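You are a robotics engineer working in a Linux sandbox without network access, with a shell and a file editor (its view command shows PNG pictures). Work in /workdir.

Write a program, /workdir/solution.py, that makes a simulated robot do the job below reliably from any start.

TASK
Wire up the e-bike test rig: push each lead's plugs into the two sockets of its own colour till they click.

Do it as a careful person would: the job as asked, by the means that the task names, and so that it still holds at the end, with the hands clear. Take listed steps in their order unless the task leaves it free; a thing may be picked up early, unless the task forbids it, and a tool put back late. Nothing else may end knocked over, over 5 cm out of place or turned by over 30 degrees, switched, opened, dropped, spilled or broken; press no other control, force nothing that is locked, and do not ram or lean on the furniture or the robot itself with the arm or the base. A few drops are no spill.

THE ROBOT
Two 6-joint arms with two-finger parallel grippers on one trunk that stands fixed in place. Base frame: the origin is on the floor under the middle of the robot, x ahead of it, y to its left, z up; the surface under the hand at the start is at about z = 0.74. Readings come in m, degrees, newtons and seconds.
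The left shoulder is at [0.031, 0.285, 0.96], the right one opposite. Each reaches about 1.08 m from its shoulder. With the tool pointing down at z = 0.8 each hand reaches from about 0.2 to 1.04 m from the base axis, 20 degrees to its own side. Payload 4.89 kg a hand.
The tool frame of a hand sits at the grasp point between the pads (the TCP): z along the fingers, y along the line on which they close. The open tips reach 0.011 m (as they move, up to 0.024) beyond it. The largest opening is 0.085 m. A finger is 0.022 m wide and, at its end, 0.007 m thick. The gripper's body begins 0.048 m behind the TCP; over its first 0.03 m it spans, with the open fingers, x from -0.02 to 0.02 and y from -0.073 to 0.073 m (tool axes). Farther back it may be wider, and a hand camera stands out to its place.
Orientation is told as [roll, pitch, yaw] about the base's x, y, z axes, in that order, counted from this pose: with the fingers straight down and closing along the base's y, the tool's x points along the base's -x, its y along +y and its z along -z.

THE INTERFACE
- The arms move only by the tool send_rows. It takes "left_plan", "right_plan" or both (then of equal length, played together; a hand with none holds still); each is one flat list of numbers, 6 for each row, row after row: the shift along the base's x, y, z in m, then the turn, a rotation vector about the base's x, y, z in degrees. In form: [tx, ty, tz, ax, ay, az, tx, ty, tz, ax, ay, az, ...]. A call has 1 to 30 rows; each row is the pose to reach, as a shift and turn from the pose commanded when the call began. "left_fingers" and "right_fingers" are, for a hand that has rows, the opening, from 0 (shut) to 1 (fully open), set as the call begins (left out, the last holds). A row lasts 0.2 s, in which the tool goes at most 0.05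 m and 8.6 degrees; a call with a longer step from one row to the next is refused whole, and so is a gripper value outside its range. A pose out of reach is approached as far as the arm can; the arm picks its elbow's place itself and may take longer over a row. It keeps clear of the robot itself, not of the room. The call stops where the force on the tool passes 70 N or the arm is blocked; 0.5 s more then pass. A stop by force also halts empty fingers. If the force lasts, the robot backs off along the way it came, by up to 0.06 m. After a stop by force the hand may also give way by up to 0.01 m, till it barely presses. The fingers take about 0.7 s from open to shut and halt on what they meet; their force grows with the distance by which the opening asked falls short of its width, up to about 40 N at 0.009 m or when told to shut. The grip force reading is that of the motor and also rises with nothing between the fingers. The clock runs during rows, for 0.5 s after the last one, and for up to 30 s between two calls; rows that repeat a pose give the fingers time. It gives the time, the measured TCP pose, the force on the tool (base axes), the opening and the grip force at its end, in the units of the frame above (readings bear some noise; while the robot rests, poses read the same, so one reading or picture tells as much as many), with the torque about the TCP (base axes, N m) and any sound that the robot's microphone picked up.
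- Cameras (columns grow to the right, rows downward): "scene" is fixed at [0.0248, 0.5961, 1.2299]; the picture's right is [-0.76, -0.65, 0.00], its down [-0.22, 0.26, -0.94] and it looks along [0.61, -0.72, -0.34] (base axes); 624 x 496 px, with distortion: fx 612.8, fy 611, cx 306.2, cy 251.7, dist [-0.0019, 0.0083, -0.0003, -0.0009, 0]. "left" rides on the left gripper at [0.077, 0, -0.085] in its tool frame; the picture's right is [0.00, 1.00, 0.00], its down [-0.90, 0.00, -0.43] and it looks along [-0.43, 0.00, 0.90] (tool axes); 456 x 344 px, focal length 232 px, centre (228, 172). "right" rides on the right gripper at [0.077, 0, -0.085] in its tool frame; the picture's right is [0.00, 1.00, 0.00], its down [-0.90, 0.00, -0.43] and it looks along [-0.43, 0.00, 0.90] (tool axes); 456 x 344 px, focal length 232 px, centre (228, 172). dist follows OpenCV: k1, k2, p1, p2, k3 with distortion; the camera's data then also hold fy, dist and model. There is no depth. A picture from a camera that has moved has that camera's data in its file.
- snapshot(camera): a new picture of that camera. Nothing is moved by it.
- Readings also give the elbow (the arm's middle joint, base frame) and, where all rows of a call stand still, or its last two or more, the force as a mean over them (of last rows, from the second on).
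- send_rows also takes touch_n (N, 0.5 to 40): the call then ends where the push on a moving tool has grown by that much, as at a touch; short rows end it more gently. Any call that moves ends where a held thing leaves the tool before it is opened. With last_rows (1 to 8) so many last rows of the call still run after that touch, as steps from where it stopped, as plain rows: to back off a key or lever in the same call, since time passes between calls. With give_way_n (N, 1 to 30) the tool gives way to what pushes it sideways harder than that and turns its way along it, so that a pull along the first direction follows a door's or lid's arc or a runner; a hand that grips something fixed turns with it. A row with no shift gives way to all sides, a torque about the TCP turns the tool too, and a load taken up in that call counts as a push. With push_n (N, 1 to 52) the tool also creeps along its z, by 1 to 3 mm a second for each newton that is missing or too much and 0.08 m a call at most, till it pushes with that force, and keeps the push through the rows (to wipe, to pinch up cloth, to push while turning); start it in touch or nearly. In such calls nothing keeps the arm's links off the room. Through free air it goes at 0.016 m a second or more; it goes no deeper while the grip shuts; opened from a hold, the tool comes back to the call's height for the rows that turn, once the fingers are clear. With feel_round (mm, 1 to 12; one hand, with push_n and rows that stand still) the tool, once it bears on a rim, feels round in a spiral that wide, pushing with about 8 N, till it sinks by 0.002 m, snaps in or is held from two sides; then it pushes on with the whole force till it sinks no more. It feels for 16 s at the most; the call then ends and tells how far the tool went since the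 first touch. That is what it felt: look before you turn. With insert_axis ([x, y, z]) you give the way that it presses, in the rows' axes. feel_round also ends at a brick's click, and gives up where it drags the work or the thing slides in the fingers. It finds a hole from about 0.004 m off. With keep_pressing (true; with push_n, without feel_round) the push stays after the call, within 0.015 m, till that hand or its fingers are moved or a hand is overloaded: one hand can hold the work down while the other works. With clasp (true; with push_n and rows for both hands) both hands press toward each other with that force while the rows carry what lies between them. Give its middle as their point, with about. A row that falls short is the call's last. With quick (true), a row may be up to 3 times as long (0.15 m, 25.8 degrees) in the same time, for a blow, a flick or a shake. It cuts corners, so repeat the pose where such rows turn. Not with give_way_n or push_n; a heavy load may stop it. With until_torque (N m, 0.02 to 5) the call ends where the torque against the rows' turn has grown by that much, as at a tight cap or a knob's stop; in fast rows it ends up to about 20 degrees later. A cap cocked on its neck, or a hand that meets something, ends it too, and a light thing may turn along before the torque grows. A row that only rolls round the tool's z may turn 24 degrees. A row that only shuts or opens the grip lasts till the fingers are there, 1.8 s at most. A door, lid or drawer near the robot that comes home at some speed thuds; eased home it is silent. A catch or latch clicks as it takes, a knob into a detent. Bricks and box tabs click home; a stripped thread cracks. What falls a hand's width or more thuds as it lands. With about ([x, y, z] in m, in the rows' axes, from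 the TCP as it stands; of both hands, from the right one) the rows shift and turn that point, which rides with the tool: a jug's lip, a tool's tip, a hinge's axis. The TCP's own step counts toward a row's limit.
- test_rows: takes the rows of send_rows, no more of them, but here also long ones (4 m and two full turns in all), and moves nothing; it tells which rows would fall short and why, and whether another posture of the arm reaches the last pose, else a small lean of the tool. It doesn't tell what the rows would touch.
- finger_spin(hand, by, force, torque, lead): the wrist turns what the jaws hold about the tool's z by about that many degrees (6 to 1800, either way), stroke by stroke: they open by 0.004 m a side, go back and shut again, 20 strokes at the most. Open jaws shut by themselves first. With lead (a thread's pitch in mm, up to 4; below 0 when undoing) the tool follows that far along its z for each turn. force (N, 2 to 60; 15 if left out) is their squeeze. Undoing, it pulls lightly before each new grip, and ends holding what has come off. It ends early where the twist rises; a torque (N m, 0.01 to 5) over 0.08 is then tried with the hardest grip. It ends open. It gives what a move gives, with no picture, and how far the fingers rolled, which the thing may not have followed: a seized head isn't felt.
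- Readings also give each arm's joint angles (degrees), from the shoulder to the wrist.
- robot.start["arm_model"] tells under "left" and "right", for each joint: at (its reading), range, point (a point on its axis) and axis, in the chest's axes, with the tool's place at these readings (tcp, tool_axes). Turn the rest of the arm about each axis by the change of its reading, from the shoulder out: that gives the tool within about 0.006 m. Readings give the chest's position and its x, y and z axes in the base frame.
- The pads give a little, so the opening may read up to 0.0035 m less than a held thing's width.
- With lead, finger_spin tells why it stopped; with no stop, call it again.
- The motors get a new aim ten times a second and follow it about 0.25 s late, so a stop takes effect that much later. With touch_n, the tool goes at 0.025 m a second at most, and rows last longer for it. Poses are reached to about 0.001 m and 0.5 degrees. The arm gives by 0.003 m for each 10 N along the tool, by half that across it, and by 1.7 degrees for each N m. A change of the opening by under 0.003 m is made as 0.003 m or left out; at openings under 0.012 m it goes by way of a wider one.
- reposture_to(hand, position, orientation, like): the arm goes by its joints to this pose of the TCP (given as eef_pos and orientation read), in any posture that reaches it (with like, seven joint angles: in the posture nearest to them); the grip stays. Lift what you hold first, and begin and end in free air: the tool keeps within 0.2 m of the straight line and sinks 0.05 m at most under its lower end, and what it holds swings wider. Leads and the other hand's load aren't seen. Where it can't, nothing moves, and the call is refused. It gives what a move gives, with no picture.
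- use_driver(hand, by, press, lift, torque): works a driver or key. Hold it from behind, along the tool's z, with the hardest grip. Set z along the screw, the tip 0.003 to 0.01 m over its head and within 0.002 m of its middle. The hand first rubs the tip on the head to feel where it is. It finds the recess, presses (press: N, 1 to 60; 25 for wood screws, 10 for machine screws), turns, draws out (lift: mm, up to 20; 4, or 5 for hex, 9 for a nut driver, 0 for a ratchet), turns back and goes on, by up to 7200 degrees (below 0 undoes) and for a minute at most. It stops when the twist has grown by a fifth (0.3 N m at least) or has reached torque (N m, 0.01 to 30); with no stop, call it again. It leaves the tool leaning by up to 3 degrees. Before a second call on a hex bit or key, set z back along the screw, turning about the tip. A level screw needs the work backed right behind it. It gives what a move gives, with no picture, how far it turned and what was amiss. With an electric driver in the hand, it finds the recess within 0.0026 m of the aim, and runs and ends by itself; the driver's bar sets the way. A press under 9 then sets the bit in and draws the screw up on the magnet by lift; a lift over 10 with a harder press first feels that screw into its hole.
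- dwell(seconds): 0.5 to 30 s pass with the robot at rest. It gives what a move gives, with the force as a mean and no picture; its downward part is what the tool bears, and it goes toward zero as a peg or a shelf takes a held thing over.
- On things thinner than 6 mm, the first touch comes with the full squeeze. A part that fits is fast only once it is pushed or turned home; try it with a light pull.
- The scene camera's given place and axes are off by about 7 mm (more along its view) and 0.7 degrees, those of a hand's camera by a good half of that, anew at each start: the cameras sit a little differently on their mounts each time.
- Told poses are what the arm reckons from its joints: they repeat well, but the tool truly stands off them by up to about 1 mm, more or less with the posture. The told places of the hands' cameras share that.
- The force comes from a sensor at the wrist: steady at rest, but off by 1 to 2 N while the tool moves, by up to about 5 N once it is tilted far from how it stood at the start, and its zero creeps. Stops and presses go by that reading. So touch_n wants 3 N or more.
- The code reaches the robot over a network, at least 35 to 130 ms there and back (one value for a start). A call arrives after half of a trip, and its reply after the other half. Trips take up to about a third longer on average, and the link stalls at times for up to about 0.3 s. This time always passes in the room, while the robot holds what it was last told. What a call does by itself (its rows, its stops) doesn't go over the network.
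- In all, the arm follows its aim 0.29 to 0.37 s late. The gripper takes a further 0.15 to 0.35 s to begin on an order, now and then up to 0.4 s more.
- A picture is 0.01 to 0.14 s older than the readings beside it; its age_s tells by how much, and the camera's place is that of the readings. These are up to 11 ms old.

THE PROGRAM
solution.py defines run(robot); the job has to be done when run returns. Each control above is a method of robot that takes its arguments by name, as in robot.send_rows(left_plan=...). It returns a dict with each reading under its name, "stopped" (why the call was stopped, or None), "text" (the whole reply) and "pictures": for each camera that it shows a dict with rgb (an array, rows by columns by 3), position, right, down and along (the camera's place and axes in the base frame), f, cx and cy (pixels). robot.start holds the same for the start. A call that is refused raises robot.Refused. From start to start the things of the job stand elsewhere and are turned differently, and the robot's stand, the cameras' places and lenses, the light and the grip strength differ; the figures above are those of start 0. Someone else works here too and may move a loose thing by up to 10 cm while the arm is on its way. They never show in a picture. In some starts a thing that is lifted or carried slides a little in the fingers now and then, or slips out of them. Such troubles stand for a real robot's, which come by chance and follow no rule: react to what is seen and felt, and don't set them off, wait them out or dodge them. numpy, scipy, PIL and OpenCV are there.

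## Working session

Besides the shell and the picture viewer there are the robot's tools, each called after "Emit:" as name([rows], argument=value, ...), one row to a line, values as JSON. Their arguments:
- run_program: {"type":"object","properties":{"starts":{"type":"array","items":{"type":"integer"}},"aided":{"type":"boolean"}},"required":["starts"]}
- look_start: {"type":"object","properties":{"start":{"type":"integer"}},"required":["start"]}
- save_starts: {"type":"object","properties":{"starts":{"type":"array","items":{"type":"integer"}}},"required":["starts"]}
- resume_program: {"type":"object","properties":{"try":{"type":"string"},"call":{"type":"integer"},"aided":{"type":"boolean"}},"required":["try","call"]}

Start 0 reads:
time: 0.0
left_eef_pos: [0.5305, 0.1809, 1.1386]
left_orientation: [0.0, 0.1, 0.0]
left_ft_force: [0.0, 0.0, 0.0]
left_wrist_torque: [0.0, 0.0, 0.0]
left_grip_width: 0.0852
left_finger_force: 0.1
left_joint angles: [12.2, 2.5, 0.0, 88.0, 90.5, 90.0, 12.2]
left_elbow: [0.077, 0.409, 1.3849]
right_eef_pos: [0.5187, -0.2126, 1.176]
right_orientation: [0.0, 0.0, 0.0]
right_ft_force: [0.0, 0.0, 0.0]
right_wrist_torque: [0.0, 0.0, 0.0]
right_grip_width: 0.0852
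right_finger_force: 0.0
right_joint angles: [8.9, -0.7, 0.0, 85.9, 85.2, 90.0, 8.9]
right_elbow: [0.053, -0.414, 1.3851]
chest position: [-0.0001, -0.0, 0.96]
chest axes: [[1.0, 0.0, 0.0], [0.0, 1.0, 0.0], [0.0, 0.0, 1.0]]
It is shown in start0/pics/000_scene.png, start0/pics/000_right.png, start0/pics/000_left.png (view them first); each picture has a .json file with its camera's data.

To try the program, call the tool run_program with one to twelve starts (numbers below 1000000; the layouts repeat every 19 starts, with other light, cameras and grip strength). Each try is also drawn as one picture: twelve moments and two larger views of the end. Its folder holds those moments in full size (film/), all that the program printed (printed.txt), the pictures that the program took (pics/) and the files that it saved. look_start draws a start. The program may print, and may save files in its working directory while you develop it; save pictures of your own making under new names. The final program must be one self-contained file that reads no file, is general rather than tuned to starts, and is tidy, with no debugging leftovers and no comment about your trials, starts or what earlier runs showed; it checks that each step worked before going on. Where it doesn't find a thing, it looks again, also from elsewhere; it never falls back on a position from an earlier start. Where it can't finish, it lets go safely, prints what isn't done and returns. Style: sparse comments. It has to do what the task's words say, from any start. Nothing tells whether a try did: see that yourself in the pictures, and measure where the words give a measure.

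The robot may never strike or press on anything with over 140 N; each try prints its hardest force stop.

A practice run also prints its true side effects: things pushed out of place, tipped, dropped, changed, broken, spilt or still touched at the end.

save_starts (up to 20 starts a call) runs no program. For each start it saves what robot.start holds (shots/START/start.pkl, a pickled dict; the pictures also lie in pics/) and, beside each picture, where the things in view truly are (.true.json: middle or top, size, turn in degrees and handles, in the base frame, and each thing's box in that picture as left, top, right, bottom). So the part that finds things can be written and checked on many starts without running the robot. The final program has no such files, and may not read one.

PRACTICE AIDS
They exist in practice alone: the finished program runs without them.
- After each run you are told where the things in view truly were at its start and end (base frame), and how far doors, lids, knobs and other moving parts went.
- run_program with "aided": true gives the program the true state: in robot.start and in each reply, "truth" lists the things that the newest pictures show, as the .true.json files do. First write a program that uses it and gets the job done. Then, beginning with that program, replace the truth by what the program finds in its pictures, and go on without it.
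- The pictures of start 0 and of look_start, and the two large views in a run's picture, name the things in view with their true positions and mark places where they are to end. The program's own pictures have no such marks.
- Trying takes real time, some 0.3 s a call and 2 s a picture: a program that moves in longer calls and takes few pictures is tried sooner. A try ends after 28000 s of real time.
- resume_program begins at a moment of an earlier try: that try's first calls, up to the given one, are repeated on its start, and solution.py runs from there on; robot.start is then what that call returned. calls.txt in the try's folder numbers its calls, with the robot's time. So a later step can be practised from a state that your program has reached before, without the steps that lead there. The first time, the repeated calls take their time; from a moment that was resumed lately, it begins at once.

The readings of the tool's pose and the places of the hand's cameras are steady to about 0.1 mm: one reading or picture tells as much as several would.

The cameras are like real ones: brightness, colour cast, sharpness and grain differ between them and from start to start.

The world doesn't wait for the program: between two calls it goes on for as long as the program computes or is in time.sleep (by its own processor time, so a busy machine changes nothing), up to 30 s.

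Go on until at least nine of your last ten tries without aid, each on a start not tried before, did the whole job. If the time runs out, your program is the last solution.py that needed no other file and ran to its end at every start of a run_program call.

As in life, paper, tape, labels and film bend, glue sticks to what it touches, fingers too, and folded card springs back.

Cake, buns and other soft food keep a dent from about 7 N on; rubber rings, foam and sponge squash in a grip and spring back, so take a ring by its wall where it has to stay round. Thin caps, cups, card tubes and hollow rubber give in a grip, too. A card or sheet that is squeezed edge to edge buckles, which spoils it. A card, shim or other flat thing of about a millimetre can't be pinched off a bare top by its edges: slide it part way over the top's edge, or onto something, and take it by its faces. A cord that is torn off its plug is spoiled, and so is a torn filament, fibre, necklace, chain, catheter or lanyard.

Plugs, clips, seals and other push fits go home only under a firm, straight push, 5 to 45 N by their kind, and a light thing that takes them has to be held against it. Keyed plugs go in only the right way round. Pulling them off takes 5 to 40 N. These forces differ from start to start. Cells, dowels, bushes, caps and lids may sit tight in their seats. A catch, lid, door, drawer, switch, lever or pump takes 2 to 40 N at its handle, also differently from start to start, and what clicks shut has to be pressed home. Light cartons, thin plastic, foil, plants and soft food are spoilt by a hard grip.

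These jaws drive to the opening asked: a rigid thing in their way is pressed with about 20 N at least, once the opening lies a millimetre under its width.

```bash
cd /workdir; ls -laR . | head -50; cat start0/pics/*.json; nproc; free -g; python3 -c "import cv2, numpy, scipy; print(cv2.__version__, numpy.__version__, scipy.__version__)"
```

```text
.:
total 16
drwxr-xr-x  4 agent agent 4096 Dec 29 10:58 .
drwxr-xr-x 22 root  root  4096 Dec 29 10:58 ..
drwxr-xr-x  2 agent agent 4096 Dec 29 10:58 pics
drwxr-xr-x  3 agent agent 4096 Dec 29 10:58 start0

./pics:
total 8
drwxr-xr-x 2 agent agent 4096 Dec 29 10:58 .
drwxr-xr-x 4 agent agent 4096 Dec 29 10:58 ..

./start0:
total 12
drwxr-xr-x 3 agent agent 4096 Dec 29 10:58 .
drwxr-xr-x 4 agent agent 4096 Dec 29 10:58 ..
drwxr-xr-x 2 agent agent 4096 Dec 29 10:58 pics

./start0/pics:
total 976
drwxr-xr-x 2 agent agent   4096 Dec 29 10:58 .
drwxr-xr-x 3 agent agent   4096 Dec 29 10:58 ..
-rw-r--r-- 1 agent agent    197 Jan  1  1970 000_left.json
-rw-r--r-- 1 agent agent 248714 Jan  1  1970 000_left.png
-rw-r--r-- 1 agent agent    197 Jan  1  1970 000_right.json
-rw-r--r-- 1 agent agent 258289 Jan  1  1970 000_right.png
-rw-r--r-- 1 agent agent    276 Jan  1  1970 000_scene.json
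-rw-r--r-- 1 agent agent 464823 Jan  1  1970 000_scene.png
{"position": [0.4542, 0.1803, 1.2241], "right": [-0.0003, 1.0, -0.0011], "down": [0.9032, 0.0006, 0.4292], "along": [0.4292, -0.0009, -0.9032], "f": 232.4, "cx": 228.0, "cy": 172.0, "age_s": 0.023}{"position": [0.4415, -0.2131, 1.2612], "right": [-0.0004, 1.0, -0.0007], "down": [0.9026, 0.0007, 0.4304], "along": [0.4304, -0.0005, -0.9026], "f": 232.4, "cx": 228.0, "cy": 172.0, "age_s": 0.05}{"position": [0.0248, 0.5961, 1.2299], "right": [-0.7619, -0.6477, 0.0], "down": [-0.221, 0.2599, -0.94], "along": [0.6088, -0.7162, -0.3411], "f": 612.8, "cx": 306.2, "cy": 251.7, "fy": 611.0, "dist": [-0.0019, 0.0083, -0.0003, -0.0009, 0], "model": "radial", "age_s": 0.032}2
               total        used        free      shared  buff/cache   available
Mem:               3           0           3           0           0           3
Swap:              0           0           0
4.12.0 2.3.5 1.16.1
```

View /workdir/start0/pics/000_scene.png

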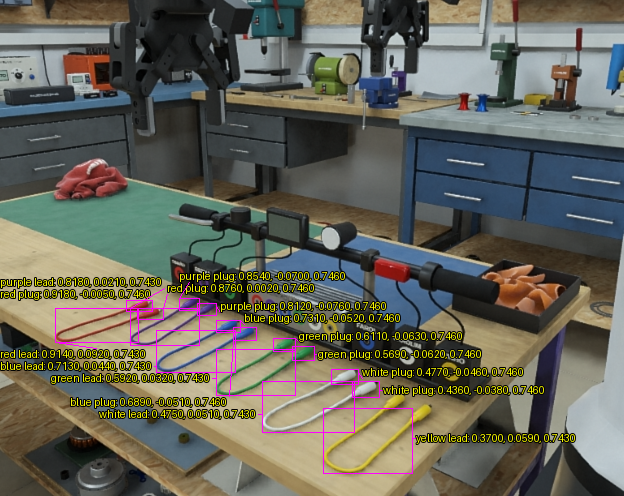

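View /workdir/start0/pics/000_left.png

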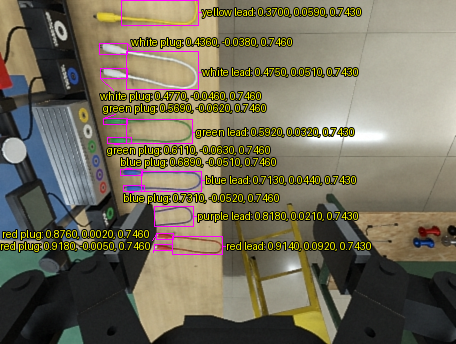

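View /workdir/start0/pics/000_right.png

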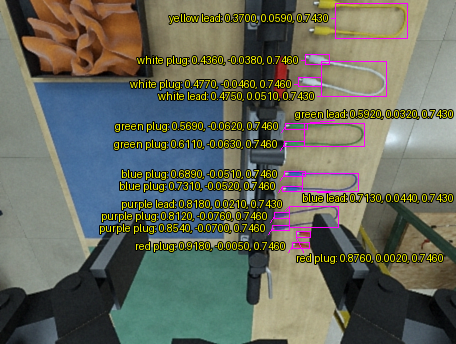

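Emit:
save_starts(starts=[0,1,2,3,4,5,6,7,8,9,10,11,12,13,14,15,16,17,18])

```text
shots/0: start.pkl, pics/000_scene.true.json, pics/000_right.true.json, pics/000_left.true.json
shots/1: start.pkl, pics/000_scene.true.json, pics/000_right.true.json, pics/000_left.true.json
shots/2: start.pkl, pics/000_scene.true.json, pics/000_right.true.json, pics/000_left.true.json
shots/3: start.pkl, pics/000_scene.true.json, pics/000_right.true.json, pics/000_left.true.json
shots/4: start.pkl, pics/000_scene.true.json, pics/000_right.true.json, pics/000_left.true.json
shots/5: start.pkl, pics/000_scene.true.json, pics/000_right.true.json, pics/000_left.true.json
shots/6: start.pkl, pics/000_scene.true.json, pics/000_right.true.json, pics/000_left.true.json
shots/7: start.pkl, pics/000_scene.true.json, pics/000_right.true.json, pics/000_left.true.json
shots/8: start.pkl, pics/000_scene.true.json, pics/000_right.true.json, pics/000_left.true.json
shots/9: start.pkl, pics/000_scene.true.json, pics/000_right.true.json, pics/000_left.true.json
shots/10: start.pkl, pics/000_scene.true.json, pics/000_right.true.json, pics/000_left.true.json
shots/11: start.pkl, pics/000_scene.true.json, pics/000_right.true.json, pics/000_left.true.json
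shots/12: start.pkl, pics/000_scene.true.json, pics/000_right.true.json, pics/000_left.true.json
shots/13: start.pkl, pics/000_scene.true.json, pics/000_right.true.json, pics/000_left.true.json
shots/14: start.pkl, pics/000_scene.true.json, pics/000_right.true.json, pics/000_left.true.json
shots/15: start.pkl, pics/000_scene.true.json, pics/000_right.true.json, pics/000_left.true.json
shots/16: start.pkl, pics/000_scene.true.json, pics/000_right.true.json, pics/000_left.true.json
shots/17: start.pkl, pics/000_scene.true.json, pics/000_right.true.json, pics/000_left.true.json
shots/18: start.pkl, pics/000_scene.true.json, pics/000_right.true.json, pics/000_left.true.json
```

Emit:
look_start(start=1)

```text
time: 0.0
left_eef_pos: [0.6006, 0.3755, 1.0914]
left_orientation: [0.0, 0.0, 0.0]
left_ft_force: [0.0, 0.0, 0.0]
left_wrist_torque: [0.0, 0.0, 0.0]
left_grip_width: 0.0851
left_finger_force: 0.1
left_joint angles: [-9.6, 5.0, 0.0, 92.4, 97.3, 90.0, -9.6]
left_elbow: [0.0971, 0.4189, 1.383]
right_eef_pos: [0.6534, -0.279, 1.0762]
right_orientation: [0.0, 0.0, 0.0]
right_ft_force: [0.0, 0.0, 0.0]
right_wrist_torque: [0.0, 0.0, 0.0]
right_grip_width: 0.0851
right_finger_force: 0.0
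right_joint angles: [0.7, 14.5, 0.0, 83.3, 97.8, 90.0, 0.6]
right_elbow: [0.166, -0.412, 1.3712]
chest position: [-0.0001, -0.0001, 0.96]
chest axes: [[1.0, 0.0, 0.0], [0.0, 1.0, 0.0], [0.0, 0.0, 1.0]]
pictures: runs/002_start1/pics/000_scene.png, runs/002_start1/pics/000_right.png, runs/002_start1/pics/000_left.png
```

```bash
cd /workdir; ls shots/0 shots/0/pics; cat shots/0/pics/000_scene.true.json; echo; python3 -c "
import pickle
d=pickle.load(open('shots/0/start.pkl','rb'))
for k,v in d.items():
    if k=='pictures':
        for c,p in v.items(): print(c,{a:(b if a!='rgb' else b.shape) for a,b in p.items()})
    else: print(k,':',v)
"
```

```text
shots/0:
pics
start.pkl

shots/0/pics:
000_left.json
000_left.png
000_left.true.json
000_right.json
000_right.png
000_right.true.json
000_scene.json
000_scene.png
000_scene.true.json
{"time_s": 0.0, "things": [{"name": "red lead", "centre": [0.914, 0.092, 0.743], "corners": [[0.88, 0.025, 0.746], [0.922, 0.017, 0.746], [0.938, 0.145, 0.742], [0.905, 0.15, 0.742]], "top_z": 0.746, "box": [55, 308, 138, 342]}, {"name": "red plug", "centre": [0.918, -0.005, 0.746], "size": [0.013, 0.013, 0.05], "yaw": 169.0, "tilt": 90, "foot_top_z": [0.74, 0.753], "box": [126, 300, 152, 311]}, {"name": "red plug", "centre": [0.876, 0.002, 0.746], "size": [0.013, 0.013, 0.05], "yaw": 169.0, "tilt": 90, "foot_top_z": [0.74, 0.753], "box": [137, 308, 163, 319]}, {"name": "purple lead", "centre": [0.818, 0.021, 0.743], "corners": [[0.792, 0.072, 0.742], [0.809, -0.054, 0.746], [0.85, -0.047, 0.746], [0.828, 0.078, 0.742]], "top_z": 0.746, "box": [130, 308, 199, 345]}, {"name": "purple plug", "centre": [0.854, -0.07, 0.746], "size": [0.013, 0.013, 0.05], "yaw": -171.0, "tilt": 90, "foot_top_z": [0.74, 0.753], "box": [179, 298, 199, 310]}, {"name":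 "purple plug", "centre": [0.812, -0.076, 0.746], "size": [0.013, 0.013, 0.05], "yaw": -171.0, "tilt": 90, "foot_top_z": [0.74, 0.753], "box": [197, 303, 216, 315]}, {"name": "green lead", "centre": [0.592, 0.032, 0.743], "corners": [[0.579, 0.089, 0.742], [0.57, -0.04, 0.746], [0.612, -0.04, 0.746], [0.606, 0.09, 0.742]], "top_z": 0.746, "box": [216, 349, 295, 395]}, {"name": "green plug", "centre": [0.611, -0.063, 0.746], "size": [0.013, 0.013, 0.05], "yaw": 179.0, "tilt": 90, "foot_top_z": [0.74, 0.753], "box": [273, 338, 295, 351]}, {"name": "green plug", "centre": [0.569, -0.062, 0.746], "size": [0.013, 0.013, 0.05], "yaw": 179.0, "tilt": 90, "foot_top_z": [0.74, 0.753], "box": [292, 346, 314, 360]}, {"name": "blue lead", "centre": [0.713, 0.044, 0.743], "corners": [[0.689, -0.028, 0.746], [0.731, -0.029, 0.746], [0.728, 0.099, 0.742], [0.699, 0.105, 0.742]], "top_z": 0.746, "box": [156, 330, 235, 372]}, {"name": "blue plug", "centre": [0.731, -0.052, 0.746], "size": [0.013, 0.013, 0.05], "yaw": 178.0, "tilt": 90, "foot_top_z": [0.74, 0.753], "box": [216, 320, 240, 332]}, {"name": "blue plug", "centre": [0.689, -0.051, 0.746], "size": [0.013, 0.013, 0.05], "yaw": 178.0, "tilt": 90, "foot_top_z": [0.74, 0.753], "box": [233, 327, 256, 340]}, {"name": "white lead", "centre": [0.475, 0.051, 0.743], "corners": [[0.44, -0.016, 0.746], [0.481, -0.024, 0.746], [0.499, 0.105, 0.742], [0.473, 0.109, 0.742]], "top_z": 0.746, "box": [262, 381, 354, 432]}, {"name": "white plug", "centre": [0.477, -0.046, 0.746], "size": [0.013, 0.013, 0.05], "yaw": 169.0, "tilt": 90, "foot_top_z": [0.74, 0.753], "box": [331, 369, 358, 384]}, {"name": "white plug", "centre": [0.436, -0.038, 0.746], "size": [0.013, 0.013, 0.05], "yaw": 169.0, "tilt": 90, "foot_top_z": [0.74, 0.753], "box": [352, 381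, 379, 397]}, {"name": "yellow lead", "centre": [0.37, 0.059, 0.743], "corners": [[0.346, -0.012, 0.746], [0.388, -0.014, 0.746], [0.391, 0.113, 0.742], [0.355, 0.115, 0.742]], "top_z": 0.746, "box": [323, 408, 412, 473]}]}
stopped : None
text : time: 0.0
left_eef_pos: [0.5305, 0.1809, 1.1386]
left_orientation: [0.0, 0.1, 0.0]
left_ft_force: [0.0, 0.0, 0.0]
left_wrist_torque: [0.0, 0.0, 0.0]
left_grip_width: 0.0852
left_finger_force: 0.1
left_joint angles: [12.2, 2.5, 0.0, 88.0, 90.5, 90.0, 12.2]
left_elbow: [0.077, 0.409, 1.3849]
right_eef_pos: [0.5187, -0.2126, 1.176]
right_orientation: [0.0, 0.0, 0.0]
right_ft_force: [0.0, 0.0, 0.0]
right_wrist_torque: [0.0, 0.0, 0.0]
right_grip_width: 0.0852
right_finger_force: 0.0
right_joint angles: [8.9, -0.7, 0.0, 85.9, 85.2, 90.0, 8.9]
right_elbow: [0.053, -0.414, 1.3851]
chest position: [-0.0001, -0.0, 0.96]
chest axes: [[1.0, 0.0, 0.0], [0.0, 1.0, 0.0], [0.0, 0.0, 1.0]]
time : 0.0
left_eef_pos : [0.5305, 0.1809, 1.1386]
left_orientation : [0.0, 0.1, 0.0]
left_ft_force : [0.0, 0.0, 0.0]
left_wrist_torque : [0.0, 0.0, 0.0]
left_grip_width : 0.0852
left_finger_force : 0.1
left_joint angles : [12.2, 2.5, 0.0, 88.0, 90.5, 90.0, 12.2]
left_elbow : [0.077, 0.409, 1.3849]
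right_eef_pos : [0.5187, -0.2126, 1.176]
right_orientation : [0.0, 0.0, 0.0]
right_ft_force : [0.0, 0.0, 0.0]
right_wrist_torque : [0.0, 0.0, 0.0]
right_grip_width : 0.0852
right_finger_force : 0.0
right_joint angles : [8.9, -0.7, 0.0, 85.9, 85.2, 90.0, 8.9]
right_elbow : [0.053, -0.414, 1.3851]
chest position : [-0.0001, -0.0, 0.96]
chest axes : [[1.0, 0.0, 0.0], [0.0, 1.0, 0.0], [0.0, 0.0, 1.0]]
scene {'position': array([0.0248, 0.5961, 1.2299]), 'right': array([-0.7619, -0.6477,  0.    ]), 'down': array([-0.221 ,  0.2599, -0.94  ]), 'along': array([ 0.6088, -0.7162, -0.3411]), 'f': 612.8, 'cx': 306.2, 'cy': 251.7, 'fy': 611.0, 'dist': array([-0.0019,  0.0083, -0.0003, -0.0009,  0.    ]), 'model': 'radial', 'age_s': 0.032, 'rgb': (496, 624, 3)}
right {'position': array([ 0.4415, -0.2131,  1.2612]), 'right': array([-4.e-04,  1.e+00, -7.e-04]), 'down': array([9.026e-01, 7.000e-04, 4.304e-01]), 'along': array([ 4.304e-01, -5.000e-04, -9.026e-01]), 'f': 232.4, 'cx': 228.0, 'cy': 172.0, 'age_s': 0.05, 'rgb': (344, 456, 3)}
left {'position': array([0.4542, 0.1803, 1.2241]), 'right': array([-3.0e-04,  1.0e+00, -1.1e-03]), 'down': array([9.032e-01, 6.000e-04, 4.292e-01]), 'along': array([ 4.292e-01, -9.000e-04, -9.032e-01]), 'f': 232.4, 'cx': 228.0, 'cy': 172.0, 'age_s': 0.023, 'rgb': (344, 456, 3)}
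arm_model : {'left': {'at': [12.23, 2.54, 0.0, 88.0, 90.46, 89.97, 12.23], 'range': [[-170.0, 170.0], [-95.0, 112.0], [0.0, 0.0], [2.0, 164.0], [-66.0, 273.0], [-170.0, 170.0], [-175.0, 175.0]], 'point': [[0.06, 0.42, 0.0], [0.0308, 0.2851, 0.0], [0.0308, 0.2851, 0.0], [0.0769, 0.4092, 0.4246], [0.46, 0.3261, 0.4209], [0.4331, 0.202, 0.4209], [0.5307, 0.1808, 0.3208]], 'axis': [[0.0, 0.0, -1.0], [0.2118, 0.9773, 0.0], [0.0, 0.0, 0.0], [0.2118, 0.9773, 0.0], [-0.2118, -0.9773, 0.0], [0.9773, -0.2118, -0.0014], [0.0015, 0.0002, 1.0]], 'slides': [False, False, False, False, False, False, False], 'tcp': [0.5305, 0.1808, 0.1787], 'tool_axes': [[-1.0, 0.0, 0.0015], [0.0, 1.0, -0.0002], [-0.0015, -0.0002, -1.0]]}, 'right': {'at': [8.87, -0.75, 0.0, 85.92, 85.17, 89.99, 8.87], 'range': [[-170.0, 170.0], [-95.0, 112.0], [0.0, 0.0], [2.0, 164.0], [-66.0, 273.0], [-170.0, 170.0], [-175.0, 175.0]], 'point': [[0.06, -0.42, 0.0], [0.0387, -0.2837, 0.0], [0.0387, -0.2837, 0.0], [0.0535, -0.4139, 0.425], [0.4394, -0.3537, 0.4579], [0.4198, -0.2282, 0.458], [0.5186, -0.2128, 0.3579]], 'axis': [[0.0, 0.0, 1.0], [-0.1542, 0.988, 0.0], [0.0, 0.0, 0.0], [-0.1542, 0.988, 0.0], [0.1542, -0.988, 0.0], [-0.988, -0.1542, 0.0001], [-0.0001, 0.0002, -1.0]], 'slides': [False, False, False, False, False, False, False], 'tcp': [0.5186, -0.2127, 0.2159], 'tool_axes': [[-1.0, -0.0001, 0.0001], [-0.0001, 1.0, 0.0002], [-0.0001, 0.0002, -1.0]]}}
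```

```bash
cd /workdir; mkdir -p view; python3 -c "
from PIL import Image
import pickle
for g,(a,b) in enumerate([(0,6),(6,12),(12,19)]):
    ims=[Image.fromarray(pickle.load(open(f'shots/{i}/start.pkl','rb'))['pictures']['scene']['rgb']) for i in range(a,b)]
    W=Image.new('RGB',(624*3,496*((len(ims)+2)//3)))
    for k,im in enumerate(ims): W.paste(im,(624*(k%3),496*(k//3)))
    W.save(f'view/scene{g}.png')
"
```

```text
(no output)
```

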